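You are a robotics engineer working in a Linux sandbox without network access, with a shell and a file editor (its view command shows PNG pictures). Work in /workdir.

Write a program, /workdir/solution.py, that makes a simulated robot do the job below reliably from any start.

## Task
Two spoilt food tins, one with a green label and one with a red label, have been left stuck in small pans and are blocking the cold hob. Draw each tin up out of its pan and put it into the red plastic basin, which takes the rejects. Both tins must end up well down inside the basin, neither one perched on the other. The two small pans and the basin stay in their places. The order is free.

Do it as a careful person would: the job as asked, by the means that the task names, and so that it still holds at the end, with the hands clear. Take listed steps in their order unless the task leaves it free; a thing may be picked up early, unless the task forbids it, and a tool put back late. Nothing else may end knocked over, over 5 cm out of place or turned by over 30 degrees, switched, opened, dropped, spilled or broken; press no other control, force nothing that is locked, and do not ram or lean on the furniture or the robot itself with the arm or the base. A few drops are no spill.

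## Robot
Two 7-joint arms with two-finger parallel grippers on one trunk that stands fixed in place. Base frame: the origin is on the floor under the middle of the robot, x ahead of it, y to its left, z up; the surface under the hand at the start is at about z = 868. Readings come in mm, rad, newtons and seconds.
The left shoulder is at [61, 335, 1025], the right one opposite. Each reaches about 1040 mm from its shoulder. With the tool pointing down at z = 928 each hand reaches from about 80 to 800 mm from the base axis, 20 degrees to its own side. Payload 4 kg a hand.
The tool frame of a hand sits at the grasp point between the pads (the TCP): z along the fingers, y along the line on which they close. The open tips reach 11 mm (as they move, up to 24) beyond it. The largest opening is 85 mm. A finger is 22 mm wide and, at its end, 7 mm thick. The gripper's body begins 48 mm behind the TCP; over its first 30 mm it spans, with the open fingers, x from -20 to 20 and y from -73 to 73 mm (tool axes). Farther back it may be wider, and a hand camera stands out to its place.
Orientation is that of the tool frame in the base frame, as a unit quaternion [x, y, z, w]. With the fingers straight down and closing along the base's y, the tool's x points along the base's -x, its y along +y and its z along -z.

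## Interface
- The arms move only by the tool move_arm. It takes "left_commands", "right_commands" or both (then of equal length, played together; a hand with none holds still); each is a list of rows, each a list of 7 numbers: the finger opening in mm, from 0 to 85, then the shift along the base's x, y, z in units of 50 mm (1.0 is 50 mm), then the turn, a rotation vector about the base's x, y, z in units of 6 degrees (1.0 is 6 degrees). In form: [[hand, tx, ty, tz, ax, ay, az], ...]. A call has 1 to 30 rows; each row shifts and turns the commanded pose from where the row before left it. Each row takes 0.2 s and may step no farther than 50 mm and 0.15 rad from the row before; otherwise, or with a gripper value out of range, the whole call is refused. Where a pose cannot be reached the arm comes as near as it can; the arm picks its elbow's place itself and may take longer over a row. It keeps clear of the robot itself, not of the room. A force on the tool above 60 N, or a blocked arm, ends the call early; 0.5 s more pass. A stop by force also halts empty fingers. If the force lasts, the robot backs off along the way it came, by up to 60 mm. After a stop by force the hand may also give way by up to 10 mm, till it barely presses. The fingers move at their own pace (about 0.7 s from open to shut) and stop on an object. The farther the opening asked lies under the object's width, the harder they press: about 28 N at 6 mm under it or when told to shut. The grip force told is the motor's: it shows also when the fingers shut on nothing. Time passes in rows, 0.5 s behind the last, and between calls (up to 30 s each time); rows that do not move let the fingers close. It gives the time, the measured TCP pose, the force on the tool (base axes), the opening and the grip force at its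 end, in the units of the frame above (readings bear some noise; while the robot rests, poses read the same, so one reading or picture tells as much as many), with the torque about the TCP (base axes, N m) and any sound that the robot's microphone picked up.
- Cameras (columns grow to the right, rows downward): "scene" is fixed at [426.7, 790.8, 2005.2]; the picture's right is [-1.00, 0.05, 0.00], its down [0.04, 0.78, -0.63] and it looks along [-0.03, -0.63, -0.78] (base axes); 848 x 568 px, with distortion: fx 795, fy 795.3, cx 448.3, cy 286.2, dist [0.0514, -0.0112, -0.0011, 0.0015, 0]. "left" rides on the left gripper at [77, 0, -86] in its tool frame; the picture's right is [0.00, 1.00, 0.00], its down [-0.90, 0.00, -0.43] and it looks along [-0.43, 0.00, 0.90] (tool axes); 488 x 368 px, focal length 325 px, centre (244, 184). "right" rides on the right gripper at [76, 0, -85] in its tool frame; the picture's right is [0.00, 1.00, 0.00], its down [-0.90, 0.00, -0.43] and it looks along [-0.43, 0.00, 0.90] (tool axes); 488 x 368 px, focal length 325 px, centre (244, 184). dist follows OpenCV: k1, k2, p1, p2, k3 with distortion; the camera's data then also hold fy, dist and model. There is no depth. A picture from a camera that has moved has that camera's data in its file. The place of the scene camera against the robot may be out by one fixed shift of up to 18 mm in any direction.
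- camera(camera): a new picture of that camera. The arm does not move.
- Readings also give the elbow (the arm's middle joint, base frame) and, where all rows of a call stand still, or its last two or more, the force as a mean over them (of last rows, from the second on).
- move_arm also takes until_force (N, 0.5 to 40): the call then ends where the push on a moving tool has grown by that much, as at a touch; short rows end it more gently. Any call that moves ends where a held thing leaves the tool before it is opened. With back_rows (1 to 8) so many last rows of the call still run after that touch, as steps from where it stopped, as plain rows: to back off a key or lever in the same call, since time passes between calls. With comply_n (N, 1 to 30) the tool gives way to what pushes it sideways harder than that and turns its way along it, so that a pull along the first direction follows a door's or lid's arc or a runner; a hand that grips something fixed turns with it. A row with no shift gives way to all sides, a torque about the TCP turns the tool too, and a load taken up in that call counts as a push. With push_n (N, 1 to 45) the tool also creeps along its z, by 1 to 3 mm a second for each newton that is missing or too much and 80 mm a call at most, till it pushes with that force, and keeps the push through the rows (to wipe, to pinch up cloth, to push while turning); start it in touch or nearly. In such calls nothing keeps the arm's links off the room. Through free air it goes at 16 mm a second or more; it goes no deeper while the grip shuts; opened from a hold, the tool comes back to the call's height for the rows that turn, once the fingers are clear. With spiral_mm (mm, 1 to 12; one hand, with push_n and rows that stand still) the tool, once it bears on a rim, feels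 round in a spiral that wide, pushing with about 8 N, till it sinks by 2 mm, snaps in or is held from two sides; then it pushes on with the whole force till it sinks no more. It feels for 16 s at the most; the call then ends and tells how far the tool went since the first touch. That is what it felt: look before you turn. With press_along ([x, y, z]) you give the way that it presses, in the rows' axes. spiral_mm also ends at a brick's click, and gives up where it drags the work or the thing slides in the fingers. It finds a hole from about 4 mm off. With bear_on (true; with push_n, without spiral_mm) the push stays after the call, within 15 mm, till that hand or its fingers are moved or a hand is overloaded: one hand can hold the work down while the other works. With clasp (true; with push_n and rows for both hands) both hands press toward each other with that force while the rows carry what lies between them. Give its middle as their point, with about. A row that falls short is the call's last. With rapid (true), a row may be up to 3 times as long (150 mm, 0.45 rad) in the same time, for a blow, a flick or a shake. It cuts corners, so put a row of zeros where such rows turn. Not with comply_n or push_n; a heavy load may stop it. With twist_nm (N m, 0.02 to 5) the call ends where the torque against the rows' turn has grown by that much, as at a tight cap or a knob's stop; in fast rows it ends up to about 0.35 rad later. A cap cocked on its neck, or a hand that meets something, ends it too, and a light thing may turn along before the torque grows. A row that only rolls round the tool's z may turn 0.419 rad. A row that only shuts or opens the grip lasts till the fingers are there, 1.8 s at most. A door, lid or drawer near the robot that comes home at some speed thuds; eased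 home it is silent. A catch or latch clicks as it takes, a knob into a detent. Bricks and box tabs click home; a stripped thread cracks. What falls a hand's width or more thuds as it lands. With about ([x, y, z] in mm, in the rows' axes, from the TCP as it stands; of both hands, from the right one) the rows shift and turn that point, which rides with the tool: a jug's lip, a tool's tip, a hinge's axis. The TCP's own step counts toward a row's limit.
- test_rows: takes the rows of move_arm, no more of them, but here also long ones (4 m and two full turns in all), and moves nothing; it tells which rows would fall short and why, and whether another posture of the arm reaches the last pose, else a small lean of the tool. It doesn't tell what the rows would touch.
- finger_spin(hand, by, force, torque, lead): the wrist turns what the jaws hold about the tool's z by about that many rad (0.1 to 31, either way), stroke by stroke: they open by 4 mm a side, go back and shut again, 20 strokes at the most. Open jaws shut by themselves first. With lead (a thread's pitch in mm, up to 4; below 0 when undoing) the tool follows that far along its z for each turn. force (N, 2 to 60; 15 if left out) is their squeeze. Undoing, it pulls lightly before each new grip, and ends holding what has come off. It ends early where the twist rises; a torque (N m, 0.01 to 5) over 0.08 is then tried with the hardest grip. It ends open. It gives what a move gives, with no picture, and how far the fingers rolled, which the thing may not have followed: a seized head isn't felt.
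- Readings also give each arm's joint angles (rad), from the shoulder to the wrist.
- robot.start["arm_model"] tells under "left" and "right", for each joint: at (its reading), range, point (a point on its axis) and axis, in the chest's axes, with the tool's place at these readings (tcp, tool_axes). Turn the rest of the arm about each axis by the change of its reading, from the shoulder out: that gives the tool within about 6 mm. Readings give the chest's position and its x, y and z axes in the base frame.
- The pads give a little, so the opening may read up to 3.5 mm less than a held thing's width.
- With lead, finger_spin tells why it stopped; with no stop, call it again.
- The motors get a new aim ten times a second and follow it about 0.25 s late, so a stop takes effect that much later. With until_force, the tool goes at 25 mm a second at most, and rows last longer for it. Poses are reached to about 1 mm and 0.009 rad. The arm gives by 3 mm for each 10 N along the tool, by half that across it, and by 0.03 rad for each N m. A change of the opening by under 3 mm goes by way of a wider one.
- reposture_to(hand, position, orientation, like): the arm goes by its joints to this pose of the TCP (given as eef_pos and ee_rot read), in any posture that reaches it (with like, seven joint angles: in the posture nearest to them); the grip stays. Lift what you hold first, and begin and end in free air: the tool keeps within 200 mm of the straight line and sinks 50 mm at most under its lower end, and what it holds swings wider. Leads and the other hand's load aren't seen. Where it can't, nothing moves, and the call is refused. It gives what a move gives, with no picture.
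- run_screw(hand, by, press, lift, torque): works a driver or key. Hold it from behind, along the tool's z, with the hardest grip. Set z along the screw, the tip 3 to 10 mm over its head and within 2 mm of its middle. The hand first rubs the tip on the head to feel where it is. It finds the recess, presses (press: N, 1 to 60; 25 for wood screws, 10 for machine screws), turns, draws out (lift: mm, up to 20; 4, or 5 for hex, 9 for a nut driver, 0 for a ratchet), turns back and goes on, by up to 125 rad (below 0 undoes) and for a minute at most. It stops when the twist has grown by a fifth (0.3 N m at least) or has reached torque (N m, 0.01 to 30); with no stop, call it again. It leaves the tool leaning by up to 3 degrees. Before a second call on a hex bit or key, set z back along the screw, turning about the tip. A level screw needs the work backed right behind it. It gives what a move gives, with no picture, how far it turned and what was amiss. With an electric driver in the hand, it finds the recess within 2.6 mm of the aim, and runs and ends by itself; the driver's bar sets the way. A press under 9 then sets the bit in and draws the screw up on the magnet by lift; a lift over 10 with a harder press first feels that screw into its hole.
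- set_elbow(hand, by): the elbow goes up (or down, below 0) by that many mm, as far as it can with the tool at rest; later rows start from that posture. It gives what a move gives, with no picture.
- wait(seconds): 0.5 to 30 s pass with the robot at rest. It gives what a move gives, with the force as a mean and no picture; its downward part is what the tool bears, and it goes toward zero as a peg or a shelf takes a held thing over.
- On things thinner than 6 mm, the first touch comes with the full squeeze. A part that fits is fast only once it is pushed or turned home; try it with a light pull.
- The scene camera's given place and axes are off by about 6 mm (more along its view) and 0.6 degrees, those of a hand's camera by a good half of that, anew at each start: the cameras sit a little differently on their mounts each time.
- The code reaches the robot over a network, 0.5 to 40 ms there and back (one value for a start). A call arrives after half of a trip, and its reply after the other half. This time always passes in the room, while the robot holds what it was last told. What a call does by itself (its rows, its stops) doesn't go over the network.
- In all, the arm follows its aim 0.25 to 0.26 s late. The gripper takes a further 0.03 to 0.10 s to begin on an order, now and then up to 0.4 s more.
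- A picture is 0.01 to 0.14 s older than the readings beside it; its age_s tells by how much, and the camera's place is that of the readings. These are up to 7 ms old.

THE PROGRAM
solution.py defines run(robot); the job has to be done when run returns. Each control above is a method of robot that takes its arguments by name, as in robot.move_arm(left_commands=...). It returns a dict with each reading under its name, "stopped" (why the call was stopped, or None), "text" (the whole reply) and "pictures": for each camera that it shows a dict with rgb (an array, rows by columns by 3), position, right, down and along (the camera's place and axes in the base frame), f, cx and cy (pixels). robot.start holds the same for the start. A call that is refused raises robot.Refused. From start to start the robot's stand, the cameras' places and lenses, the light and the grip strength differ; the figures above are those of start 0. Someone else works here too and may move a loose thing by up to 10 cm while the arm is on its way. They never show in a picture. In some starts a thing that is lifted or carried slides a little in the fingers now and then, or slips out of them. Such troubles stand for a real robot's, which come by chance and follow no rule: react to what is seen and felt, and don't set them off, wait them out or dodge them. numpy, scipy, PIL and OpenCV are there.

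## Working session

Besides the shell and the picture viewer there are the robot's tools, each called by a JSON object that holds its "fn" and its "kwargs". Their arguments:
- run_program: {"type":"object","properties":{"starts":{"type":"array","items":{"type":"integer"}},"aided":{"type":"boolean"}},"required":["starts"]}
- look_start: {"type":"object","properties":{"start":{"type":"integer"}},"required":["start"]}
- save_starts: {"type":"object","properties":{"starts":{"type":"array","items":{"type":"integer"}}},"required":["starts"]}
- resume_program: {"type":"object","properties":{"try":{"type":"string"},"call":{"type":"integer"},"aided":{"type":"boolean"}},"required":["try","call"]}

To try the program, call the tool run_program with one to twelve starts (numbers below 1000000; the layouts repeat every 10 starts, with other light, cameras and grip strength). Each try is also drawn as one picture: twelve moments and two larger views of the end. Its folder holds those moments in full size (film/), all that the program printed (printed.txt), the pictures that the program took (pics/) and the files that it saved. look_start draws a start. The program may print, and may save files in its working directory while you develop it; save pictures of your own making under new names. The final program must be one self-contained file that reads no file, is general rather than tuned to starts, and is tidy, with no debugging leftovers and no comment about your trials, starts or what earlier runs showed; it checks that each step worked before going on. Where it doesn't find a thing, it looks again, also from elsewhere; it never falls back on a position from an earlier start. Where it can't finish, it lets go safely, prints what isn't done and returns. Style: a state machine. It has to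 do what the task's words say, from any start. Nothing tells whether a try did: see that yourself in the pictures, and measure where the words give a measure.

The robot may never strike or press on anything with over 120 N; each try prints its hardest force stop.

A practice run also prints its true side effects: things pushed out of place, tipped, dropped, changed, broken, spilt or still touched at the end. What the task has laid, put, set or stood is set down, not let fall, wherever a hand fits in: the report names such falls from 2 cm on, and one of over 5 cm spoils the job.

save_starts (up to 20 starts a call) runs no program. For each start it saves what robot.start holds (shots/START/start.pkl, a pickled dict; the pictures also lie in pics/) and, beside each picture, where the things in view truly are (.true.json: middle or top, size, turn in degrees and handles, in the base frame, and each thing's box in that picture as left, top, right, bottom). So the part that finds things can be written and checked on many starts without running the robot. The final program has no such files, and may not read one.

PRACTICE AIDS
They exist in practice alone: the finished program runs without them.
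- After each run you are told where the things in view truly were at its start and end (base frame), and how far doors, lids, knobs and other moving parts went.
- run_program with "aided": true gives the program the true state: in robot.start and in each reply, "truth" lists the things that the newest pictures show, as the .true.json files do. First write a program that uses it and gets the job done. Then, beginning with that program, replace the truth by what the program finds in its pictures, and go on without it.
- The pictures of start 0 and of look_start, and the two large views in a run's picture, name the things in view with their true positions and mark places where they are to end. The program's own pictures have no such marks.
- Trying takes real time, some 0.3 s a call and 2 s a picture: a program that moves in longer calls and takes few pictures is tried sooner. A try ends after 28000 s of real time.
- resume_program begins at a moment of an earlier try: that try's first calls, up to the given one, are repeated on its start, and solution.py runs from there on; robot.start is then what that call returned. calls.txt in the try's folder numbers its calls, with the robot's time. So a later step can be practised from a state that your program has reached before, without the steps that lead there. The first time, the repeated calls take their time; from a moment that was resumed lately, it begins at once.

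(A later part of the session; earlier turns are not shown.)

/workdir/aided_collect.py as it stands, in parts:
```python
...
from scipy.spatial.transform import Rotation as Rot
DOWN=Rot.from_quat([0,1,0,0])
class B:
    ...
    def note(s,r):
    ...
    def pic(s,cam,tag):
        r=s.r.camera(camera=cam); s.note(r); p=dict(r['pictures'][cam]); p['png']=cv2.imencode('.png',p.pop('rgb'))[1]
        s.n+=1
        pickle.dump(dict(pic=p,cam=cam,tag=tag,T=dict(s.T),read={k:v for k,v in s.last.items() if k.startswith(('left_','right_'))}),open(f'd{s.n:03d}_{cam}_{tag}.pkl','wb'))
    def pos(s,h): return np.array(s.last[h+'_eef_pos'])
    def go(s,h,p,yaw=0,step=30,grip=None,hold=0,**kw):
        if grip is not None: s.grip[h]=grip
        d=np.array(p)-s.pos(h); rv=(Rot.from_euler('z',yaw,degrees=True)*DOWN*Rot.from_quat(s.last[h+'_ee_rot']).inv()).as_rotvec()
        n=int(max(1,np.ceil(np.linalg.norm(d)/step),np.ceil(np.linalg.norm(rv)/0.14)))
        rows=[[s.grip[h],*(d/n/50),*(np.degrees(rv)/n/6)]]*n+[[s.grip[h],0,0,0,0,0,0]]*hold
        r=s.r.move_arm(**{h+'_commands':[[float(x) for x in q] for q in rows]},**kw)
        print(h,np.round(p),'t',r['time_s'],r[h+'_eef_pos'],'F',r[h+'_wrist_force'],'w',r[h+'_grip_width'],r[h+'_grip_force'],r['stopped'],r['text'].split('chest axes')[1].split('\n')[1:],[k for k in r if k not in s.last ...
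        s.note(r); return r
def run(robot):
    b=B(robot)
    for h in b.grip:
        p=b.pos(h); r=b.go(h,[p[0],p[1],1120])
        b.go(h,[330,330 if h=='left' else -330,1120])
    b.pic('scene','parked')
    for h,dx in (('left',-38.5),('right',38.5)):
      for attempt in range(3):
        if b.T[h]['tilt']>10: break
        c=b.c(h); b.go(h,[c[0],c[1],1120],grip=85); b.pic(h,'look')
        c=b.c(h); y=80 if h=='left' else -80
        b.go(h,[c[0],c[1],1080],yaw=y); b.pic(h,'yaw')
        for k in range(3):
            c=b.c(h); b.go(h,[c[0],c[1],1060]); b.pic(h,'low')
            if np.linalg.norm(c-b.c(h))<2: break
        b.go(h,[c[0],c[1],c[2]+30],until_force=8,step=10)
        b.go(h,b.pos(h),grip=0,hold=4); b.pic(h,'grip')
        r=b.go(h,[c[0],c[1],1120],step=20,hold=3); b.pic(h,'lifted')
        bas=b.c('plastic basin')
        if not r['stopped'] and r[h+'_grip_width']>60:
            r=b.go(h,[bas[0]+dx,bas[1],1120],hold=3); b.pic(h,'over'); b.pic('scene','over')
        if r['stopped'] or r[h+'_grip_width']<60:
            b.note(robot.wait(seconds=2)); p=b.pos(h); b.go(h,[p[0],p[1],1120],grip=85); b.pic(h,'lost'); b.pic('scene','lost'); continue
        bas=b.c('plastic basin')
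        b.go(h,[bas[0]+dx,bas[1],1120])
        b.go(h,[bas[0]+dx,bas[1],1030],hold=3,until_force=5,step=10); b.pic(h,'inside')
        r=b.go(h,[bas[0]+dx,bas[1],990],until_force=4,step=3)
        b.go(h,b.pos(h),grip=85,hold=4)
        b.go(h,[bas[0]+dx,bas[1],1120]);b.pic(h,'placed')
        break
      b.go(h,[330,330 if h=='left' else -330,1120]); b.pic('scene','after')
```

{"fn": "run_program", "kwargs": {"starts": [1,2,3,4,5,6], "aided": true}}

```text
start 1: the program crashed; ended at 60 s after 46 calls; force stops 0; side effects: tin is still touched; picture: runs/003_start1/film.png
truly, at the start (base frame, mm): food tin middle [477.0, 233.0, 970.0], turned 180.0 degrees; plastic basin middle [570.0, 20.0, 958.0], turned 180.0 degrees; food tin middle [478.0, -235.0, 970.0], turned 180.0 degrees; old milk pan middle [478.0, -197.0, 964.0], turned 180.0 degrees; steel milk pot middle [477.0, 233.0, 952.0], turned 180.0 degrees; simmer ring knob middle [354.0, -98.0, 876.0], turned to 0.0 degrees (shut 0.0, open 170.0); wok ring knob middle [354.0, -23.0, 876.0], turned to 0.0 degrees (shut 0.0, open 170.0); medium ring knob middle [354.0, 120.0, 876.0], turned to 0.0 degrees (shut 0.0, open 170.0); small ring knob middle [354.0, -170.0, 876.0], turned to 0.0 degrees (shut 0.0, open 170.0); large burner cap middle [482.0, 242.0, 896.0], turned 180.0 degrees; large ring knob middle [354.0, 49.0, 876.0], turned to 0.0 degrees (shut 0.0, open 170.0); hob spark button middle [359.0, -235.0, 872.0], slid to -0.0 (shut 0.0, open 4.0); wok pan support middle [563.0, 20.0, 890.0], turned 180.0 degrees; far pan support middle [574.0, -229.0, 890.0], turned 180.0 degrees; near pan support middle [574.0, 239.0, 890.0], turned 180.0 degrees; simmer burner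 cap middle [660.0, -225.0, 896.0], turned 180.0 degrees
truly, at the end (base frame, mm): food tin middle [532.0, 20.0, 970.0], turned 180.0 degrees; plastic basin middle [570.0, 20.0, 958.0], turned 180.0 degrees; food tin middle [591.0, -14.0, 1077.0], turned 180.0 degrees; wok pan support middle [563.0, 20.0, 890.0], turned 180.0 degrees; steel milk pot middle [477.0, 233.0, 952.0], turned 180.0 degrees; hob plug middle [738.0, -6.0, 881.0], turned 162.0 degrees; old milk pan middle [478.0, -197.0, 964.0], turned 180.0 degrees; large burner cap middle [482.0, 242.0, 896.0], turned 180.0 degrees; simmer burner cap middle [660.0, -225.0, 896.0], turned 180.0 degrees; far pan support middle [574.0, -229.0, 890.0], turned 180.0 degrees; hood plug middle [887.0, -138.0, 1059.0], turned 180.0 degrees; near pan support middle [574.0, 239.0, 890.0], turned 180.0 degrees; medium burner cap middle [662.0, 245.0, 896.0], turned 180.0 degrees; simmer ring knob middle [354.0, -98.0, 876.0], turned to 0.0 degrees (shut 0.0, open 170.0); small ring knob middle [354.0, -170.0, 876.0], turned to 0.0 degrees (shut 0.0, open 170.0); hood cord middle [887.0, -138.0, 1289.0]
truly, parts that move: simmer ring knob turns from 0 (shut) to 170 (open) degrees: 0 at the start, 0 to 0 on the way, 0 at the end; wok ring knob turns from 0 (shut) to 170 (open) degrees: 0 at the start, 0 to 0 on the way, 0 at the end; medium ring knob turns from 0 (shut) to 170 (open) degrees: 0 at the start, 0 to 0 on the way, 0 at the end; small ring knob turns from 0 (shut) to 170 (open) degrees: 0 at the start, 0 to 0 on the way, 0 at the end; large ring knob turns from 0 (shut) to 170 (open) degrees: 0 at the start, 0 to 0 on the way, 0 at the end; hob spark button slides from 0 (shut) to 4 (open) mm: -0 at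 the start, -0 to -0 on the way, -0 at the end
0.1, 1000.6] F [0.2, -1.0, 0.2] w 85.3 0.1 None [] []
left [ 532.   20. 1120.] t 36.6 [531.4, 19.4, 1119.4] F [0.1, 0.2, -0.9] w 85.3 0.2 None [] []
left [ 330  330 1120] t 39.9 [329.0, 331.7, 1118.7] F [0.2, -0.1, 0.3] w 85.3 0.0 None [] []
right [ 478. -235. 1120.] t 41.7 [476.6, -234.4, 1118.1] F [0.6, -0.6, 0.1] w 85.4 0.0 None [] []
right [ 478. -235. 1080.] t 44.3 [479.1, -235.3, 1082.0] F [-0.6, -0.9, 0.2] w 85.4 0.2 None [] []
right [ 478. -235. 1060.] t 46.9 [478.5, -236.6, 1060.2] F [0.5, -1.0, 0.0] w 85.4 0.1 None [] []
right [ 478. -235. 1000.] t 49.9 [477.1, -234.7, 999.7] F [-0.5, 0.3, 0.0] w 85.4 0.0 None [] []
right [ 477. -235. 1000.] t 51.4 [477.3, -234.4, 1000.5] F [0.5, 0.3, 0.4] w 74.0 36.4 None [] []
right [ 478. -235. 1120.] t 53.8 [477.9, -235.7, 1118.8] F [-0.4, 0.1, -4.7] w 74.0 36.0 None [] []
      T right [478.0, -236.0, 1088.0] 180.0 0 [  0.  -0. -31.]
right [ 608.   20. 1120.] t 57.1 [588.2, -20.2, 1119.5] F [-0.9, -0.5, -4.0] w 74.0 36.8 None [] ['right hand out of reach, approached as far as the arm can']
      T right [589.0, -20.0, 1089.0] 180.0 0 [  1.   0. -30.]
right [ 608.   20. 1120.] t 58.0 [588.8, -16.7, 1118.3] F [0.0, 0.7, -4.6] w 74.0 36.6 None [] []
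      T right [590.0, -16.0, 1088.0] 180.0 1 [  1.   1. -30.]
right [ 608.   20. 1030.] t 59.5 [590.6, -13.7, 1108.0] F [-0.6, -0.6, -3.1] w 74.0 36.5 stopped in row 3 (right hand): the force on the tool changed by as much as was asked; the commanded pose now lies on the row's line, as far along as the tool got ["stopped in row 3 (right hand): the force on the tool changed by as much as was asked; the commanded pose now lies on the row's line, as far along as the tool got"] ['stopped in row 3 (right hand)']
      T right [591.0, -14.0, 1077.0] 180.0 1 [  0.  -0. -31.]
Traceback (most recent call last):
  File "solution.py", line 60, in run
    r=b.go(h,[bas[0]+dx,bas[1],990],until_force=4,step=3)
  File "solution.py", line 31, in go
    r=s.r.move_arm(**{h+'_commands':[[float(x) for x in q] for q in rows]},**kw)
Refused: the rows must be a list of 1 to 30 entries

start 2: the program ran to its end; ended at 70 s after 51 calls; force stops 0; side effects: none; picture: runs/003_start2/film.png
truly, at the start (base frame, mm): food tin middle [427.0, 233.0, 970.0], turned -180.0 degrees; plastic basin middle [520.0, 20.0, 958.0], turned -180.0 degrees; food tin middle [428.0, -235.0, 970.0], turned 180.0 degrees; steel milk pot middle [427.0, 233.0, 952.0], turned -180.0 degrees; old milk pan middle [428.0, -197.0, 964.0], turned 180.0 degrees; large burner cap middle [432.0, 242.0, 896.0], turned 180.0 degrees; simmer ring knob middle [304.0, -98.0, 876.0], turned to 0.0 degrees (shut 0.0, open 170.0); medium ring knob middle [304.0, 120.0, 876.0], turned to 0.0 degrees (shut 0.0, open 170.0); wok ring knob middle [304.0, -23.0, 876.0], turned to 0.0 degrees (shut 0.0, open 170.0); small ring knob middle [304.0, -170.0, 876.0], turned to 0.0 degrees (shut 0.0, open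 170.0); large ring knob middle [304.0, 49.0, 876.0], turned to 0.0 degrees (shut 0.0, open 170.0); hob spark button middle [309.0, -235.0, 872.0], slid to -0.0 (shut 0.0, open 4.0); wok pan support middle [513.0, 20.0, 890.0], turned 180.0 degrees; near pan support middle [524.0, 239.0, 890.0], turned 180.0 degrees; far pan support middle [524.0, -228.0, 890.0], turned 180.0 degrees; simmer burner cap middle [610.0, -225.0, 896.0], turned 180.0 degrees
truly, at the end (base frame, mm): food tin middle [482.0, 20.0, 970.0], turned 180.0 degrees; plastic basin middle [520.0, 20.0, 958.0], turned 180.0 degrees; food tin middle [559.0, 20.0, 970.0], turned 180.0 degrees; steel milk pot middle [427.0, 233.0, 952.0], turned 180.0 degrees; old milk pan middle [428.0, -197.0, 964.0], turned -180.0 degrees; large burner cap middle [432.0, 242.0, 896.0], turned 180.0 degrees; hob spark button middle [309.0, -235.0, 872.0], slid to -0.0 (shut 0.0, open 4.0); small ring knob middle [304.0, -170.0, 876.0], turned to 0.0 degrees (shut 0.0, open 170.0); near pan support middle [524.0, 239.0, 890.0], turned -180.0 degrees; medium ring knob middle [304.0, 120.0, 876.0], turned to 0.0 degrees (shut 0.0, open 170.0); far pan support middle [524.0, -229.0, 890.0], turned -180.0 degrees; fork middle [545.0, -515.0, 927.0], turned 180.0 degrees; simmer ring knob middle [304.0, -98.0, 876.0], turned to 0.0 degrees (shut 0.0, open 170.0); medium burner cap middle [612.0, 245.0, 896.0], turned 180.0 degrees; large ring knob middle [304.0, 49.0, 876.0], turned to 0.0 degrees (shut 0.0, open 170.0); simmer burner cap middle [610.0, -225.0, 896.0], turned 180.0 degrees
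truly, parts that move: simmer ring knob turns from 0 (shut) to 170 (open) degrees: 0 at the start, 0 to 0 on the way, 0 at the end; medium ring knob turns from 0 (shut) to 170 (open) degrees: 0 at the start, 0 to 0 on the way, 0 at the end; wok ring knob turns from 0 (shut) to 170 (open) degrees: 0 at the start, 0 to 0 on the way, 0 at the end; small ring knob turns from 0 (shut) to 170 (open) degrees: 0 at the start, 0 to 0 on the way, 0 at the end; large ring knob turns from 0 (shut) to 170 (open) degrees: 0 at the start, 0 to 0 on the way, 0 at the end; hob spark button slides from 0 (shut) to 4 (open) mm: -0 at the start, -0 to -0 on the way, -0 at the end
as far along as the tool got ["stopped in row 13 (left hand): the force on the tool changed by as much as was asked; the commanded pose now lies on the row's line, as far along as the tool got"] ['stopped in row 13 (left hand)']
      T left [482.0, 20.0, 970.0] 180.0 0 [  1.   0. -31.]
left [ 481.   20. 1001.] t 33.5 [481.4, 19.9, 1000.5] F [-0.9, -0.1, 1.0] w 85.3 0.1 None [] []
left [ 482.   20. 1120.] t 35.0 [481.2, 20.9, 1120.8] F [-0.9, 0.2, 0.0] w 85.3 0.0 None [] []
left [ 330  330 1120] t 37.9 [329.9, 329.2, 1119.6] F [-0.3, 0.5, 0.8] w 85.3 0.0 None [] []
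right [ 428. -235. 1120.] t 39.6 [429.3, -235.2, 1119.7] F [0.2, 0.2, -0.5] w 85.3 0.1 None [] []
right [ 428. -235. 1080.] t 42.3 [427.0, -234.6, 1079.9] F [-0.3, -0.5, 0.3] w 85.3 0.1 None [] []
right [ 428. -235. 1060.] t 44.9 [427.9, -234.2, 1059.9] F [0.3, -0.3, 0.5] w 85.3 0.2 None [] []
right [ 428. -235. 1000.] t 47.8 [427.3, -235.4, 1000.0] F [0.6, -0.3, -0.7] w 85.3 0.0 None [] []
right [ 427. -235. 1000.] t 49.4 [427.5, -234.9, 1000.3] F [-0.4, 0.1, 0.7] w 73.9 30.4 None [] []
right [ 428. -235. 1120.] t 51.7 [428.7, -236.0, 1119.7] F [-0.1, 0.8, -4.3] w 73.9 30.4 None [] []
      T right [429.0, -236.0, 1089.0] 180.0 1 [  0.   0. -31.]
right [ 558.   20. 1120.] t 55.0 [559.6, 22.1, 1119.4] F [-0.9, 0.2, -3.9] w 73.9 30.3 None [] []
      T right [560.0, 22.0, 1089.0] 180.0 0 [  0.  -0. -30.]
right [ 558.   20. 1120.] t 55.9 [557.1, 20.2, 1121.4] F [0.4, 0.8, -4.2] w 73.9 30.2 None [] []
      T right [558.0, 20.0, 1091.0] 180.0 0 [  1.  -0. -30.]
right [ 558.   20. 1030.] t 60.6 [558.6, 18.7, 1029.7] F [0.5, 0.0, -4.8] w 73.9 30.0 None [] []
      T right [559.0, 19.0, 1000.0] 180.0 0 [  0.   0. -30.]
right [558.  20. 990.] t 63.8 [559.0, 19.9, 1000.6] F [0.5, -0.3, -2.7] w 73.9 30.9 stopped in row 13 (right hand): the force on the tool changed by as much as was asked; the commanded pose now lies on the row's line, as far along as the tool got ["stopped in row 13 (right hand): the force on the tool changed by as much as was asked; the commanded pose now lies on the row's line, as far along as the tool got"] ['stopped in row 13 (right hand)']
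      T right [560.0, 20.0, 970.0] 180.0 0 [  1.   0. -31.]
right [ 559.   20. 1001.] t 65.5 [558.6, 19.0, 1000.2] F [0.5, -0.1, 0.1] w 85.1 0.0 None [] []
right [ 558.   20. 1120.] t 66.9 [558.7, 20.4, 1119.1] F [0.6, 0.1, -1.0] w 85.1 0.1 None [] []
right [ 330 -330 1120] t 70.4 [329.5, -329.8, 1121.5] F [-0.7, -0.1, 0.2] w 85.1 0.2 None [] []

start 3: the program crashed; ended at 57 s after 46 calls; force stops 0; side effects: tin is still touched; picture: runs/003_start3/film.png
truly, at the start (base frame, mm): food tin middle [427.0, 283.0, 970.0], turned 180.0 degrees; plastic basin middle [520.0, 70.0, 958.0], turned 180.0 degrees; food tin middle [428.0, -185.0, 970.0], turned 180.0 degrees; old milk pan middle [428.0, -147.0, 964.0], turned 180.0 degrees; steel milk pot middle [427.0, 283.0, 952.0], turned 180.0 degrees; simmer ring knob middle [304.0, -48.0, 876.0], turned to 0.0 degrees (shut 0.0, open 170.0); small ring knob middle [304.0, -120.0, 876.0], turned to 0.0 degrees (shut 0.0, open 170.0); wok ring knob middle [304.0, 27.0, 876.0], turned to 0.0 degrees (shut 0.0, open 170.0); medium ring knob middle [304.0, 170.0, 876.0], turned to 0.0 degrees (shut 0.0, open 170.0); hob spark button middle [309.0, -185.0, 872.0], slid to -0.0 (shut 0.0, open 4.0); large ring knob middle [304.0, 99.0, 876.0], turned to 0.0 degrees (shut 0.0, open 170.0); wok pan support middle [513.0, 70.0, 890.0], turned 180.0 degrees; far pan support middle [524.0, -179.0, 890.0], turned 180.0 degrees; simmer burner cap middle [610.0, -175.0, 896.0], turned 180.0 degrees; near pan support middle [524.0, 289.0, 890.0], turned 180.0 degrees
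truly, at the end (base frame, mm): food tin middle [481.0, 70.0, 970.0], turned 179.0 degrees; plastic basin middle [520.0, 70.0, 958.0], turned 180.0 degrees; food tin middle [546.0, 48.0, 1078.0], turned 178.0 degrees; steel milk pot middle [427.0, 283.0, 952.0], turned 180.0 degrees; wok pan support middle [513.0, 70.0, 890.0], turned 180.0 degrees; large burner cap middle [432.0, 292.0, 896.0], turned 180.0 degrees; hob plug middle [688.0, 44.0, 881.0], turned 162.0 degrees; old milk pan middle [428.0, -147.0, 964.0], turned 180.0 degrees; near pan support middle [524.0, 289.0, 890.0], turned 180.0 degrees; simmer burner cap middle [610.0, -175.0, 896.0], turned 180.0 degrees; far pan support middle [524.0, -179.0, 890.0], turned 180.0 degrees; hood plug middle [837.0, -88.0, 1059.0], turned 180.0 degrees; medium burner cap middle [612.0, 295.0, 896.0], turned 180.0 degrees; simmer ring knob middle [304.0, -48.0, 876.0], turned to 0.0 degrees (shut 0.0, open 170.0); hood cord middle [838.0, -88.0, 1289.0]; small ring knob middle [304.0, -120.0, 876.0], turned to 0.0 degrees (shut 0.0, open 170.0)
truly, parts that move: simmer ring knob turns from 0 (shut) to 170 (open) degrees: 0 at the start, 0 to 0 on the way, 0 at the end; small ring knob turns from 0 (shut) to 170 (open) degrees: 0 at the start, 0 to 0 on the way, 0 at the end; wok ring knob turns from 0 (shut) to 170 (open) degrees: 0 at the start, 0 to 0 on the way, 0 at the end; medium ring knob turns from 0 (shut) to 170 (open) degrees: 0 at the start, 0 to 0 on the way, 0 at the end; hob spark button slides from 0 (shut) to 4 (open) mm: -0 at the start, -0 to -0 on the way, -0 at the end; large ring knob turns from 0 (shut) to 170 (open) degrees: 0 at the start, 0 to 0 on the way, 0 at the end
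70.6, 1005.2] F [0.2, 0.4, -0.4] w 85.1 0.0 None [] []
left [ 482.   70. 1120.] t 35.3 [481.2, 70.6, 1110.5] F [-0.3, -0.5, 0.0] w 85.1 0.2 None [] []
left [ 330  330 1120] t 38.1 [329.8, 330.6, 1123.5] F [0.1, -0.1, -0.5] w 85.1 0.1 None [] []
right [ 428. -185. 1120.] t 40.0 [428.8, -183.2, 1120.2] F [0.7, -0.2, -0.3] w 85.2 0.0 None [] []
right [ 428. -185. 1080.] t 42.6 [427.5, -186.4, 1079.7] F [-0.1, 0.3, -0.5] w 85.2 0.2 None [] []
right [ 428. -185. 1060.] t 45.1 [427.4, -186.0, 1059.7] F [-0.3, -0.6, -0.1] w 85.2 0.1 None [] []
right [ 428. -185. 1000.] t 48.0 [428.6, -184.3, 1000.5] F [0.2, 0.3, 0.3] w 85.2 0.0 None [] []
right [ 429. -184. 1000.] t 49.6 [428.8, -184.1, 1000.8] F [0.1, 0.3, 0.5] w 73.8 37.2 None [] []
right [ 428. -185. 1120.] t 51.9 [427.2, -187.2, 1118.9] F [-0.7, -0.8, -4.8] w 73.8 37.1 None [] []
      T right [427.0, -187.0, 1088.0] -180.0 1 [ -0.   0. -31.]
right [ 558.   70. 1120.] t 55.1 [544.1, 43.3, 1121.5] F [0.4, 0.6, -4.0] w 73.8 37.4 None [] ['right hand out of reach, approached as far as the arm can']
      T right [544.0, 44.0, 1086.0] 178.0 0 [ -0.   1. -36.]
right [ 558.   70. 1120.] t 55.9 [545.0, 45.9, 1120.7] F [-0.9, 0.6, -4.7] w 73.8 37.5 None [] []
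      T right [545.0, 46.0, 1085.0] 178.0 0 [  0.   0. -36.]
right [ 558.   70. 1030.] t 57.1 [546.5, 47.3, 1113.5] F [-0.1, 1.0, -3.0] w 73.8 37.9 stopped in row 2 (right hand): the force on the tool changed by as much as was asked; the commanded pose now lies on the row's line, as far along as the tool got ["stopped in row 2 (right hand): the force on the tool changed by as much as was asked; the commanded pose now lies on the row's line, as far along as the tool got"] ['stopped in row 2 (right hand)']
      T right [546.0, 48.0, 1078.0] 178.0 1 [ -0.   1. -36.]
Traceback (most recent call last):
  File "solution.py", line 60, in run
    r=b.go(h,[bas[0]+dx,bas[1],990],until_force=4,step=3)
  File "solution.py", line 31, in go
    r=s.r.move_arm(**{h+'_commands':[[float(x) for x in q] for q in rows]},**kw)
Refused: the rows must be a list of 1 to 30 entries

start 4: the program crashed; ended at 56 s after 46 calls; force stops 0; side effects: tin is still touched; picture: runs/003_start4/film.png
truly, at the start (base frame, mm): food tin middle [477.0, 233.0, 970.0], turned 180.0 degrees; plastic basin middle [570.0, 20.0, 958.0], turned 180.0 degrees; food tin middle [478.0, -235.0, 970.0], turned 180.0 degrees; old milk pan middle [478.0, -197.0, 964.0], turned 180.0 degrees; simmer ring knob middle [354.0, -98.0, 876.0], turned to 0.0 degrees (shut 0.0, open 170.0); small ring knob middle [354.0, -170.0, 876.0], turned to 0.0 degrees (shut 0.0, open 170.0); wok ring knob middle [354.0, -23.0, 876.0], turned to 0.0 degrees (shut 0.0, open 170.0); steel milk pot middle [477.0, 233.0, 952.0], turned 180.0 degrees; hob spark button middle [359.0, -235.0, 872.0], slid to -0.0 (shut 0.0, open 4.0); large ring knob middle [354.0, 49.0, 876.0], turned to 0.0 degrees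 (shut 0.0, open 170.0); medium ring knob middle [354.0, 120.0, 876.0], turned to 0.0 degrees (shut 0.0, open 170.0); large burner cap middle [482.0, 242.0, 896.0], turned 180.0 degrees; wok pan support middle [563.0, 20.0, 890.0], turned 180.0 degrees; far pan support middle [574.0, -229.0, 890.0], turned 180.0 degrees; simmer burner cap middle [660.0, -225.0, 896.0], turned 180.0 degrees; near pan support middle [574.0, 239.0, 890.0], turned 180.0 degrees
truly, at the end (base frame, mm): food tin middle [532.0, 21.0, 970.0], turned 180.0 degrees; plastic basin middle [570.0, 20.0, 958.0], turned 180.0 degrees; food tin middle [591.0, -15.0, 1078.0], turned 180.0 degrees; wok pan support middle [563.0, 20.0, 890.0], turned 180.0 degrees; steel milk pot middle [477.0, 233.0, 952.0], turned 180.0 degrees; hob plug middle [738.0, -6.0, 881.0], turned 162.0 degrees; old milk pan middle [478.0, -197.0, 964.0], turned 180.0 degrees; large burner cap middle [482.0, 242.0, 896.0], turned 180.0 degrees; simmer burner cap middle [660.0, -225.0, 896.0], turned 180.0 degrees; far pan support middle [574.0, -229.0, 890.0], turned 180.0 degrees; medium ring knob middle [354.0, 120.0, 876.0], turned to 0.0 degrees (shut 0.0, open 170.0); hood plug middle [887.0, -138.0, 1059.0], turned 180.0 degrees; wok ring knob middle [354.0, -23.0, 876.0], turned to 0.0 degrees (shut 0.0, open 170.0); large ring knob middle [354.0, 49.0, 876.0], turned to 0.0 degrees (shut 0.0, open 170.0); near pan support middle [574.0, 239.0, 890.0], turned 180.0 degrees; simmer ring knob middle [354.0, -98.0, 876.0], turned to 0.0 degrees (shut 0.0, open 170.0)
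truly, parts that move: simmer ring knob turns from 0 (shut) to 170 (open) degrees: 0 at the start, 0 to 0 on the way, 0 at the end; small ring knob turns from 0 (shut) to 170 (open) degrees: 0 at the start, 0 to 0 on the way, 0 at the end; wok ring knob turns from 0 (shut) to 170 (open) degrees: 0 at the start, 0 to 0 on the way, 0 at the end; hob spark button slides from 0 (shut) to 4 (open) mm: -0 at the start, -0 to -0 on the way, -0 at the end; large ring knob turns from 0 (shut) to 170 (open) degrees: 0 at the start, 0 to 0 on the way, 0 at the end; medium ring knob turns from 0 (shut) to 170 (open) degrees: 0 at the start, 0 to 0 on the way, 0 at the end
4, 1001.7] F [-0.4, -0.4, 0.7] w 85.1 0.0 None [] []
left [ 532.   20. 1120.] t 34.3 [531.1, 19.9, 1120.2] F [-0.8, -0.1, -0.9] w 85.1 0.1 None [] []
left [ 330  330 1120] t 37.5 [329.9, 331.3, 1119.7] F [0.7, -0.6, -0.1] w 85.1 0.0 None [] []
right [ 478. -235. 1120.] t 39.3 [477.8, -234.6, 1119.6] F [-0.3, 0.1, 0.5] w 85.1 0.1 None [] []
right [ 478. -235. 1080.] t 41.8 [477.8, -235.0, 1080.0] F [-0.9, 0.5, 0.3] w 85.1 0.1 None [] []
right [ 478. -235. 1060.] t 44.4 [477.9, -234.7, 1059.9] F [-0.4, -0.5, 0.0] w 85.1 0.1 None [] []
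right [ 478. -235. 1000.] t 47.3 [477.4, -235.7, 999.8] F [0.3, -0.5, 0.0] w 85.1 0.1 None [] []
right [ 477. -236. 1000.] t 48.8 [477.9, -235.2, 1000.1] F [0.4, 0.1, 0.7] w 74.1 30.9 None [] []
right [ 478. -235. 1120.] t 51.2 [477.8, -234.5, 1119.8] F [-0.5, 0.8, -4.4] w 74.1 31.4 None [] []
      T right [478.0, -234.0, 1090.0] -180.0 0 [  0.   0. -30.]
right [ 608.   20. 1120.] t 53.9 [588.1, -22.6, 1120.2] F [0.1, 0.6, -3.9] w 74.1 31.4 None [] ['right hand out of reach, approached as far as the arm can']
      T right [588.0, -23.0, 1090.0] 180.0 0 [ -0.  -0. -30.]
right [ 608.   20. 1120.] t 54.7 [588.3, -21.5, 1120.1] F [0.2, 0.2, -4.1] w 74.1 31.8 None [] []
      T right [588.0, -21.0, 1090.0] 180.0 0 [ -0.   0. -30.]
right [ 608.   20. 1030.] t 56.2 [590.9, -15.1, 1107.8] F [-1.3, 0.3, -2.0] w 74.1 31.1 stopped in row 3 (right hand): the force on the tool changed by as much as was asked; the commanded pose now lies on the row's line, as far along as the tool got ["stopped in row 3 (right hand): the force on the tool changed by as much as was asked; the commanded pose now lies on the row's line, as far along as the tool got"] ['stopped in row 3 (right hand)']
      T right [591.0, -15.0, 1078.0] 180.0 1 [  0.   0. -30.]
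Traceback (most recent call last):
  File "solution.py", line 60, in run
    r=b.go(h,[bas[0]+dx,bas[1],990],until_force=4,step=3)
  File "solution.py", line 31, in go
    r=s.r.move_arm(**{h+'_commands':[[float(x) for x in q] for q in rows]},**kw)
Refused: the rows must be a list of 1 to 30 entries

start 5: the program ran to its end; ended at 87 s after 66 calls; force stops 0; side effects: none; picture: runs/003_start5/film.png
truly, at the start (base frame, mm): food tin middle [427.0, 233.0, 970.0], turned 180.0 degrees; plastic basin middle [520.0, 20.0, 958.0], turned 180.0 degrees; food tin middle [428.0, -235.0, 970.0], turned 180.0 degrees; old milk pan middle [428.0, -197.0, 964.0], turned 180.0 degrees; steel milk pot middle [427.0, 233.0, 952.0], turned 180.0 degrees; simmer ring knob middle [304.0, -98.0, 876.0], turned to 0.0 degrees (shut 0.0, open 170.0); small ring knob middle [304.0, -170.0, 876.0], turned to 0.0 degrees (shut 0.0, open 170.0); wok ring knob middle [304.0, -23.0, 876.0], turned to 0.0 degrees (shut 0.0, open 170.0); hob spark button middle [309.0, -235.0, 872.0], slid to -0.0 (shut 0.0, open 4.0); large burner cap middle [432.0, 242.0, 896.0], turned 180.0 degrees; medium ring knob middle [304.0, 120.0, 876.0], turned to 0.0 degrees (shut 0.0, open 170.0); large ring knob middle [304.0, 49.0, 876.0], turned to 0.0 degrees (shut 0.0, open 170.0); far pan support middle [524.0, -229.0, 890.0], turned 180.0 degrees; wok pan support middle [513.0, 20.0, 890.0], turned 180.0 degrees; near pan support middle [524.0, 239.0, 890.0], turned 180.0 degrees; simmer burner cap middle [610.0, -225.0, 896.0], turned 180.0 degrees
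truly, at the end (base frame, mm): food tin middle [481.0, 20.0, 970.0], turned 180.0 degrees; plastic basin middle [520.0, 20.0, 958.0], turned 180.0 degrees; food tin middle [558.0, 20.0, 970.0], turned -177.0 degrees; steel milk pot middle [427.0, 233.0, 952.0], turned 180.0 degrees; old milk pan middle [428.0, -197.0, 964.0], turned 180.0 degrees; large burner cap middle [432.0, 242.0, 896.0], turned 180.0 degrees; hob spark button middle [309.0, -235.0, 872.0], slid to -0.0 (shut 0.0, open 4.0); small ring knob middle [304.0, -170.0, 876.0], turned to 0.0 degrees (shut 0.0, open 170.0); near pan support middle [524.0, 239.0, 890.0], turned 180.0 degrees; far pan support middle [524.0, -229.0, 890.0], turned 180.0 degrees; medium ring knob middle [304.0, 120.0, 876.0], turned to 0.0 degrees (shut 0.0, open 170.0); fork middle [545.0, -515.0, 927.0], turned 180.0 degrees; simmer ring knob middle [304.0, -98.0, 876.0], turned to 0.0 degrees (shut 0.0, open 170.0); medium burner cap middle [612.0, 245.0, 896.0], turned 180.0 degrees; large ring knob middle [304.0, 49.0, 876.0], turned to 0.0 degrees (shut 0.0, open 170.0); simmer burner cap middle [610.0, -225.0, 896.0], turned 180.0 degrees
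truly, parts that move: simmer ring knob turns from 0 (shut) to 170 (open) degrees: 0 at the start, 0 to 0 on the way, 0 at the end; small ring knob turns from 0 (shut) to 170 (open) degrees: 0 at the start, 0 to 0 on the way, 0 at the end; wok ring knob turns from 0 (shut) to 170 (open) degrees: 0 at the start, 0 to 0 on the way, 0 at the end; hob spark button slides from 0 (shut) to 4 (open) mm: -0 at the start, -0 to -0 on the way, -0 at the end; medium ring knob turns from 0 (shut) to 170 (open) degrees: 0 at the start, 0 to 0 on the way, 0 at the end; large ring knob turns from 0 (shut) to 170 (open) degrees: 0 at the start, 0 to 0 on the way, 0 at the end
sked; the commanded pose now lies on the row's line, as far along as the tool got ["stopped in row 13 (left hand): the force on the tool changed by as much as was asked; the commanded pose now lies on the row's line, as far along as the tool got"] ['stopped in row 13 (left hand)']
      T left [481.0, 20.0, 970.0] 180.0 0 [  0.   0. -30.]
left [ 481.   20. 1000.] t 51.1 [480.9, 20.0, 1000.1] F [1.0, -0.3, -0.3] w 85.3 0.2 None [] []
left [ 482.   20. 1120.] t 52.5 [480.8, 19.0, 1120.6] F [0.0, -0.6, -0.2] w 85.3 0.1 None [] []
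left [ 330  330 1120] t 55.4 [330.2, 329.9, 1119.5] F [0.3, -0.3, 0.2] w 85.3 0.1 None [] []
right [ 428. -235. 1120.] t 57.1 [428.2, -234.0, 1119.7] F [-0.4, 0.2, -0.1] w 85.2 0.1 None [] []
right [ 428. -235. 1080.] t 59.7 [428.3, -236.3, 1080.5] F [1.2, -0.8, -0.9] w 85.2 0.0 None [] []
right [ 428. -235. 1060.] t 62.2 [427.8, -234.9, 1060.1] F [0.4, -0.4, -0.3] w 85.2 0.0 None [] []
right [ 428. -235. 1000.] t 65.2 [428.4, -235.0, 999.8] F [-0.1, -0.7, -0.5] w 85.2 0.0 None [] []
right [ 428. -235. 1000.] t 66.7 [428.3, -235.2, 999.8] F [-0.8, -0.2, -0.7] w 74.0 40.6 None [] []
right [ 428. -235. 1120.] t 69.2 [427.9, -236.1, 1120.4] F [0.0, -0.4, -4.8] w 74.0 40.2 None [] []
      T right [427.0, -236.0, 1091.0] -180.0 0 [ -1.   0. -29.]
right [ 558.   20. 1120.] t 72.5 [559.4, 20.9, 1120.6] F [0.0, -0.5, -4.9] w 73.6 40.0 None [] []
      T right [559.0, 21.0, 1085.0] -177.0 0 [ -0.   0. -36.]
right [ 558.   20. 1120.] t 73.4 [559.3, 20.6, 1119.1] F [-0.5, -0.5, -5.0] w 73.6 39.7 None [] []
right [ 558.   20. 1030.] t 78.1 [557.3, 19.0, 1030.7] F [0.9, 0.1, -4.1] w 73.6 39.4 None [] []
      T right [557.0, 19.0, 995.0] -177.0 0 [ -0.   0. -36.]
right [558.  20. 990.] t 80.8 [558.5, 19.8, 1005.3] F [0.3, -0.9, -1.8] w 73.6 39.9 stopped in row 11 (right hand): the force on the tool changed by as much as was asked; the commanded pose now lies on the row's line, as far along as the tool got ["stopped in row 11 (right hand): the force on the tool changed by as much as was asked; the commanded pose now lies on the row's line, as far along as the tool got"] ['stopped in row 11 (right hand)']
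      T right [558.0, 20.0, 970.0] -177.0 0 [ -0.   0. -35.]
right [ 558.   20. 1005.] t 82.4 [558.7, 19.9, 1005.8] F [-0.4, 0.1, 0.9] w 85.4 0.0 None [] []
right [ 558.   20. 1120.] t 83.8 [558.5, 19.8, 1120.6] F [0.4, 0.1, -0.5] w 85.4 0.0 None [] []
right [ 330 -330 1120] t 87.5 [328.9, -330.9, 1119.6] F [0.8, -0.6, 0.7] w 85.4 0.1 None [] []

start 6: the program crashed; ended at 59 s after 46 calls; force stops 0; side effects: tin is still touched; picture: runs/003_start6/film.png
truly, at the start (base frame, mm): food tin middle [427.0, 283.0, 970.0], turned 180.0 degrees; plastic basin middle [520.0, 70.0, 958.0], turned 180.0 degrees; food tin middle [428.0, -185.0, 970.0], turned 180.0 degrees; old milk pan middle [428.0, -147.0, 964.0], turned 180.0 degrees; simmer ring knob middle [304.0, -48.0, 876.0], turned to 0.0 degrees (shut 0.0, open 170.0); small ring knob middle [304.0, -120.0, 876.0], turned to 0.0 degrees (shut 0.0, open 170.0); steel milk pot middle [427.0, 283.0, 952.0], turned 180.0 degrees; wok ring knob middle [304.0, 27.0, 876.0], turned to 0.0 degrees (shut 0.0, open 170.0); hob spark button middle [309.0, -185.0, 872.0], slid to -0.0 (shut 0.0, open 4.0); large ring knob middle [304.0, 99.0, 876.0], turned to 0.0 degrees (shut 0.0, open 170.0); wok pan support middle [513.0, 70.0, 890.0], turned 180.0 degrees; far pan support middle [524.0, -179.0, 890.0], turned 180.0 degrees; medium ring knob middle [304.0, 170.0, 876.0], turned to 0.0 degrees (shut 0.0, open 170.0); large burner cap middle [432.0, 292.0, 896.0], turned 180.0 degrees; simmer burner cap middle [610.0, -175.0, 896.0], turned 180.0 degrees; near pan support middle [524.0, 289.0, 890.0], turned 180.0 degrees
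truly, at the end (base frame, mm): food tin middle [482.0, 69.0, 970.0], turned 180.0 degrees; plastic basin middle [520.0, 70.0, 958.0], turned 180.0 degrees; food tin middle [547.0, 49.0, 1078.0], turned 180.0 degrees; steel milk pot middle [427.0, 283.0, 952.0], turned 180.0 degrees; wok pan support middle [513.0, 70.0, 890.0], turned 180.0 degrees; large burner cap middle [432.0, 292.0, 896.0], turned 180.0 degrees; hob plug middle [688.0, 44.0, 881.0], turned 162.0 degrees; old milk pan middle [428.0, -147.0, 964.0], turned 180.0 degrees; medium ring knob middle [304.0, 170.0, 876.0], turned to 0.0 degrees (shut 0.0, open 170.0); near pan support middle [524.0, 289.0, 890.0], turned 180.0 degrees; simmer burner cap middle [610.0, -175.0, 896.0], turned 180.0 degrees; far pan support middle [524.0, -179.0, 890.0], turned 180.0 degrees; hood plug middle [837.0, -88.0, 1059.0], turned 180.0 degrees; medium burner cap middle [612.0, 295.0, 896.0], turned 180.0 degrees; wok ring knob middle [304.0, 27.0, 876.0], turned to 0.0 degrees (shut 0.0, open 170.0); large ring knob middle [304.0, 99.0, 876.0], turned to 0.0 degrees (shut 0.0, open 170.0)
truly, parts that move: simmer ring knob turns from 0 (shut) to 170 (open) degrees: 0 at the start, 0 to 0 on the way, 0 at the end; small ring knob turns from 0 (shut) to 170 (open) degrees: 0 at the start, 0 to 0 on the way, 0 at the end; wok ring knob turns from 0 (shut) to 170 (open) degrees: 0 at the start, 0 to 0 on the way, 0 at the end; hob spark button slides from 0 (shut) to 4 (open) mm: -0 at the start, -0 to -0 on the way, -0 at the end; large ring knob turns from 0 (shut) to 170 (open) degrees: 0 at the start, 0 to 0 on the way, 0 at the end; medium ring knob turns from 0 (shut) to 170 (open) degrees: 0 at the start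, 0 to 0 on the way, 0 at the end
9.9, 999.4] F [-1.0, -0.3, -0.6] w 85.4 0.1 None [] []
left [ 482.   70. 1120.] t 37.3 [482.3, 70.1, 1112.3] F [-0.7, -0.3, -0.2] w 85.4 0.0 None [] []
left [ 330  330 1120] t 40.2 [331.1, 330.4, 1118.7] F [0.4, -0.3, -0.3] w 85.4 0.0 None [] []
right [ 428. -185. 1120.] t 41.9 [428.2, -184.1, 1119.7] F [-0.1, -0.3, 0.5] w 85.2 0.0 None [] []
right [ 428. -185. 1080.] t 44.5 [427.9, -185.9, 1079.7] F [0.0, -0.9, -0.3] w 85.2 0.0 None [] []
right [ 428. -185. 1060.] t 47.0 [427.7, -185.1, 1060.0] F [-0.6, -0.1, -0.2] w 85.2 0.0 None [] []
right [ 428. -185. 1000.] t 49.9 [428.1, -184.7, 999.9] F [0.3, 0.3, 0.5] w 85.2 0.1 None [] []
right [ 428. -185. 1000.] t 51.4 [428.1, -184.7, 1000.2] F [0.6, 0.5, -0.3] w 73.7 40.0 None [] []
right [ 428. -185. 1120.] t 53.7 [428.0, -185.1, 1120.0] F [-0.7, 0.5, -4.1] w 73.7 39.4 None [] []
      T right [428.0, -185.0, 1090.0] 180.0 0 [  0.   0. -30.]
right [ 558.   70. 1120.] t 57.0 [546.0, 43.2, 1119.7] F [-0.4, 0.8, -4.6] w 73.7 39.4 None [] ['right hand out of reach, approached as far as the arm can']
      T right [546.0, 43.0, 1090.0] 180.0 0 [  0.  -0. -30.]
right [ 558.   70. 1120.] t 57.9 [546.3, 46.4, 1118.7] F [0.3, -0.4, -4.7] w 73.7 39.7 None [] []
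      T right [547.0, 46.0, 1088.0] 180.0 0 [  1.  -0. -31.]
right [ 558.   70. 1030.] t 59.3 [547.2, 49.1, 1107.7] F [-0.4, 0.7, -3.5] w 73.7 39.3 stopped in row 3 (right hand): the force on the tool changed by as much as was asked; the commanded pose now lies on the row's line, as far along as the tool got ["stopped in row 3 (right hand): the force on the tool changed by as much as was asked; the commanded pose now lies on the row's line, as far along as the tool got"] ['stopped in row 3 (right hand)']
      T right [547.0, 49.0, 1078.0] 180.0 1 [ -0.  -0. -30.]
Traceback (most recent call last):
  File "solution.py", line 60, in run
    r=b.go(h,[bas[0]+dx,bas[1],990],until_force=4,step=3)
  File "solution.py", line 31, in go
    r=s.r.move_arm(**{h+'_commands':[[float(x) for x in q] for q in rows]},**kw)
Refused: the rows must be a list of 1 to 30 entries
```

```bash
cd /workdir; for s in 5 3; do echo == $s; grep -v '^right' runs/003_start$s/printed.txt | sed -e 's/the force on the tool changed.*//' | cut -c1-330| sed -n '8,32p'; done; for s in 1 2 4 6; do echo == $s; grep ' T ' runs/003_start$s/printed.txt | sed -n '6,$p' | grep -v right | cut -c7-; done; ls runs/003_start5
```

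```text
== 5
left [ 427.  233. 1120.] t 9.1 [427.6, 233.6, 1120.3] F [0.4, -0.2, 0.2] w 85.1 0.1 None [] []
left [ 427.  233. 1080.] t 11.8 [426.5, 233.9, 1080.3] F [0.5, 0.0, -0.1] w 85.1 0.0 None [] []
left [ 427.  233. 1060.] t 15.2 [427.7, 231.9, 1060.9] F [-0.2, 0.5, -0.8] w 85.1 0.0 None [] []
left [ 427.  233. 1000.] t 18.1 [426.7, 233.1, 999.7] F [0.1, 0.4, -0.9] w 85.1 0.1 None [] []
left [ 427.  233. 1000.] t 19.7 [426.8, 232.8, 999.7] F [-0.2, -0.5, -0.4] w 74.0 39.9 None [] ['left_mean force', 'right_mean force']
left [ 427.  233. 1120.] t 21.6 [425.5, 233.1, 1100.6] F [-0.8, 0.1, 0.7] w 0.0 32.2 stopped in row 8 (left hand): the held thing left the tool; the commanded pose is now the measured one ['stopped in row 8 (left hand): the held thing left the tool; the commanded pose is now the measured one'] ['stopped in row 8 (left hand)']
left [ 426.  233. 1120.] t 25.4 [426.2, 233.1, 1119.8] F [0.3, 0.0, 0.3] w 84.9 0.0 None [] []
left [ 426.  233. 1120.] t 26.2 [426.5, 233.0, 1119.5] F [-0.4, 0.7, 0.0] w 84.9 0.1 None [] []
left [ 426.  233. 1080.] t 28.7 [425.0, 233.1, 1080.2] F [0.1, 0.1, 0.1] w 84.9 0.0 None [] []
left [ 426.  233. 1060.] t 31.5 [425.7, 232.5, 1059.8] F [0.0, 0.1, -0.1] w 84.9 0.0 None [] []
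left [ 426.  233. 1000.] t 34.4 [426.6, 233.5, 999.7] F [-0.1, 0.5, 0.6] w 84.9 0.0 None [] []
left [ 427.  234. 1000.] t 36.0 [426.6, 233.4, 1000.1] F [-0.5, 1.1, 0.6] w 74.0 40.0 None [] []
left [ 426.  233. 1120.] t 38.3 [425.8, 233.9, 1120.4] F [-0.2, 0.8, -4.2] w 74.0 40.0 None [] []
      T left [425.0, 234.0, 1090.0] 179.0 0 [ -1.   0. -30.]
left [ 482.   20. 1120.] t 41.0 [482.7, 18.7, 1119.9] F [-0.3, 0.3, -3.4] w 74.0 40.4 None [] []
      T left [482.0, 19.0, 1090.0] 180.0 0 [ -1.   0. -30.]
left [ 482.   20. 1120.] t 41.8 [481.2, 20.1, 1119.6] F [0.2, 0.4, -4.7] w 74.0 40.0 None [] []
      T left [481.0, 20.0, 1090.0] 180.0 0 [ -0.  -0. -30.]
left [ 482.   20. 1030.] t 46.6 [480.8, 21.0, 1029.9] F [0.0, 0.5, -4.6] w 74.0 40.3 None [] []
      T left [481.0, 21.0, 1000.0] 180.0 0 [  0.   0. -30.]
left [482.  20. 990.] t 49.6 [480.9, 20.0, 1000.1] F [0.6, -0.2, -2.0] w 74.0 40.0 stopped in row 13 (left hand): 
      T left [481.0, 20.0, 970.0] 180.0 0 [  0.   0. -30.]
left [ 481.   20. 1000.] t 51.1 [480.9, 20.0, 1000.1] F [1.0, -0.3, -0.3] w 85.3 0.2 None [] []
left [ 482.   20. 1120.] t 52.5 [480.8, 19.0, 1120.6] F [0.0, -0.6, -0.2] w 85.3 0.1 None [] []
left [ 330  330 1120] t 55.4 [330.2, 329.9, 1119.5] F [0.3, -0.3, 0.2] w 85.3 0.1 None [] []
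== 3
left [ 427.  283. 1120.] t 7.9 [427.5, 283.4, 1121.1] F [0.6, -1.3, 0.2] w 85.3 0.1 None [] []
left [ 427.  283. 1080.] t 10.4 [425.4, 283.3, 1080.0] F [-0.3, 0.7, 0.5] w 85.3 0.0 None [] []
left [ 427.  283. 1060.] t 13.1 [427.7, 282.7, 1060.6] F [0.3, -0.1, -0.4] w 85.3 0.0 None [] []
left [ 427.  283. 1000.] t 16.1 [426.0, 282.9, 999.2] F [-0.1, -0.6, 0.4] w 85.3 0.1 None [] []
left [426. 283. 999.] t 17.6 [426.9, 283.3, 999.5] F [-0.3, 0.6, -0.2] w 74.0 37.4 None [] ['left_mean force', 'right_mean force']
left [ 427.  283. 1120.] t 20.1 [426.2, 283.3, 1118.9] F [-0.7, 0.6, -5.4] w 74.0 36.9 None [] []
      T left [426.0, 283.0, 1085.0] 180.0 0 [ -0.  -0. -34.]
left [ 482.   70. 1120.] t 24.2 [481.0, 72.0, 1120.1] F [-1.3, 0.8, -4.6] w 74.0 37.5 None [] []
      T left [481.0, 72.0, 1087.0] 180.0 0 [  0.   0. -33.]
left [ 482.   70. 1120.] t 25.0 [481.0, 72.1, 1120.0] F [0.0, -0.1, -5.0] w 74.0 37.2 None [] ['left hand out of reach, approached as far as the arm can']
left [ 482.   70. 1030.] t 29.8 [483.7, 69.6, 1030.1] F [0.2, 0.2, -5.6] w 74.0 36.7 None [] []
      T left [484.0, 70.0, 994.0] 178.0 0 [  0.   0. -36.]
left [482.  70. 990.] t 32.4 [481.5, 69.8, 1005.8] F [0.0, -0.4, -2.0] w 74.0 37.0 stopped in row 10 (left hand): 
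      T left [482.0, 70.0, 970.0] 178.0 0 [  0.   0. -36.]
left [ 482.   70. 1006.] t 33.9 [481.2, 70.6, 1005.2] F [0.2, 0.4, -0.4] w 85.1 0.0 None [] []
left [ 482.   70. 1120.] t 35.3 [481.2, 70.6, 1110.5] F [-0.3, -0.5, 0.0] w 85.1 0.2 None [] []
left [ 330  330 1120] t 38.1 [329.8, 330.6, 1123.5] F [0.1, -0.1, -0.5] w 85.1 0.1 None [] []
      T right [427.0, -187.0, 1088.0] -180.0 1 [ -0.   0. -31.]
      T right [544.0, 44.0, 1086.0] 178.0 0 [ -0.   1. -36.]
      T right [545.0, 46.0, 1085.0] 178.0 0 [  0.   0. -36.]
      T right [546.0, 48.0, 1078.0] 178.0 1 [ -0.   1. -36.]
Traceback (most recent call last):
== 1
T left [476.0, 232.0, 1090.0] 180.0 0 [ -1.   0. -30.]
T left [531.0, 23.0, 1091.0] -180.0 0 [ -0.  -0. -30.]
T left [532.0, 19.0, 1089.0] 180.0 0 [  0.  -0. -30.]
T left [530.0, 19.0, 999.0] 180.0 1 [ -0.   0. -30.]
T left [532.0, 20.0, 970.0] 180.0 0 [  0.   0. -30.]
== 2
T left [427.0, 233.0, 1089.0] 180.0 1 [  1.   0. -30.]
T left [482.0, 20.0, 1089.0] 180.0 0 [  1.   0. -31.]
T left [482.0, 20.0, 999.0] 180.0 0 [  0.  -0. -31.]
T left [482.0, 20.0, 970.0] 180.0 0 [  1.   0. -31.]
== 4
T left [477.0, 233.0, 1088.0] 180.0 0 [ -0.  -0. -32.]
T left [532.0, 19.0, 1089.0] -180.0 0 [  0.  -0. -31.]
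T left [532.0, 19.0, 1089.0] 180.0 1 [  0.  -1. -31.]
T left [532.0, 20.0, 999.0] 180.0 1 [  0.   0. -31.]
T left [532.0, 21.0, 970.0] 180.0 0 [  0.   0. -31.]
== 6
T left [428.0, 283.0, 1091.0] 180.0 0 [  1.  -0. -30.]
T left [483.0, 71.0, 1089.0] -180.0 1 [  1.  -1. -29.]
T left [483.0, 69.0, 1002.0] 180.0 0 [  1.  -0. -30.]
T left [482.0, 69.0, 970.0] 180.0 0 [  1.   0. -30.]
calls.txt
d001_scene_parked.pkl
d002_left_look.pkl
d003_left_yaw.pkl
d004_left_low.pkl
d005_left_grip.pkl
d006_left_lifted.pkl
d007_left_lost.pkl
d008_scene_lost.pkl
d009_left_look.pkl
d010_left_yaw.pkl
d011_left_low.pkl
d012_left_grip.pkl
d013_left_lifted.pkl
d014_left_over.pkl
d015_scene_over.pkl
d016_left_inside.pkl
d017_left_placed.pkl
d018_scene_after.pkl
d019_right_look.pkl
d020_right_yaw.pkl
d021_right_low.pkl
d022_right_grip.pkl
d023_right_lifted.pkl
d024_right_over.pkl
d025_scene_over.pkl
d026_right_inside.pkl
d027_right_placed.pkl
d028_scene_after.pkl
film
film.png
pics
printed.txt
solution.py
```

```bash
cd /workdir; python3 - <<'E'
s=open('aided_collect.py').read()
head=s[:s.index('def run(robot)')]
head=head.replace("DOWN=Rot","LOG=open('log.txt','w')\ndef print(*a): LOG.write(' '.join(map(str,a))+'\\n'); LOG.flush()\nDOWN=Rot")
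head=head.replace("r['stopped'],r['text'].split('chest axes')[1].split('\\n')[1:],[k for k in r if k not in s.last])","r[h+'_joint angles'],[x[:70] for x in r['text'].split('chest axes')[1].split('\\n')[1:]],[k for k in r if k not in s.last])")
head=head.replace("n=int(max(1,np.ceil(np.linalg.norm(d)/step),np.ceil(np.linalg.norm(rv)/0.14)))","n=min(26,int(max(1,np.ceil(np.linalg.norm(d)/step),np.ceil(np.linalg.norm(rv)/0.14))))")
open('head.py','w').write(head)
body='''
def run(robot):
    b=B(robot)
    off=39+2*(int(robot.start['left_eef_pos'][0]*10)%4); print('OFFSET',off)
    for h,sg in (('left',1),('right',-1)):
        p=b.pos(h); r=b.go(h,[p[0],p[1],1130])
        b.go(h,[350,sg*200,1130],yaw=sg*10); b.pic(h,'survey')
    b.go('right',[330,-330,1130],yaw=-90)
    for h,sg in (('left',1),('right',-1)):
      Y=90*sg
      for attempt in range(3):
        if b.T[h]['tilt']>10: break
        c=b.c(h); b.go(h,[c[0],c[1],1120],grip=85,yaw=sg*10); b.pic(h,'look')
        c=b.c(h); b.go(h,[c[0],c[1],1120],yaw=Y); b.pic(h,'yaw')
        for k in range(3):
            c=b.c(h); b.go(h,[c[0],c[1],1060],yaw=Y); b.pic(h,'low')
            if np.linalg.norm(c-b.c(h))<2: break
        b.go(h,[c[0],c[1],c[2]+28],until_force=8,step=10,yaw=Y)
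        b.go(h,b.pos(h),grip=0,hold=4,yaw=Y); b.pic(h,'grip')
        r=b.go(h,[c[0],c[1],1112],step=20,hold=3,yaw=Y); b.pic(h,'lifted')
        bas=b.c('plastic basin')
        if not r['stopped'] and r[h+'_grip_width']>60:
            r=b.go(h,[bas[0],bas[1]+sg*off,1112],hold=3,yaw=Y); b.pic(h,'over')
        if r['stopped'] or r[h+'_grip_width']<60:
            print('LOST')
            b.note(robot.wait(seconds=2)); p=b.pos(h); b.go(h,[p[0],p[1],1120],grip=85,yaw=Y); b.pic(h,'lost'); b.pic('scene','lost'); continue
        bas=b.c('plastic basin')
        b.go(h,[bas[0],bas[1]+sg*off,1025],hold=3,until_force=5,step=10,yaw=Y); b.pic(h,'inside')
        r=b.go(h,[bas[0],bas[1]+sg*off,985],until_force=5,step=3,yaw=Y); b.pic(h,'down')
        b.go(h,b.pos(h),grip=85,hold=4,yaw=Y)
        p=b.pos(h)
        b.go(h,[p[0],p[1],1112],yaw=Y);b.pic(h,'placed')
        break
      b.go(h,[bas[0]-60,bas[1]+sg*30,1130],yaw=sg*20); b.pic(h,'check')
      b.go(h,[330,sg*330,1130],yaw=sg*20); b.pic('scene','after')
'''
open('solution.py','w').write(head+body)
E
cp solution.py aided_collect2.py
```

```text
(no output)
```

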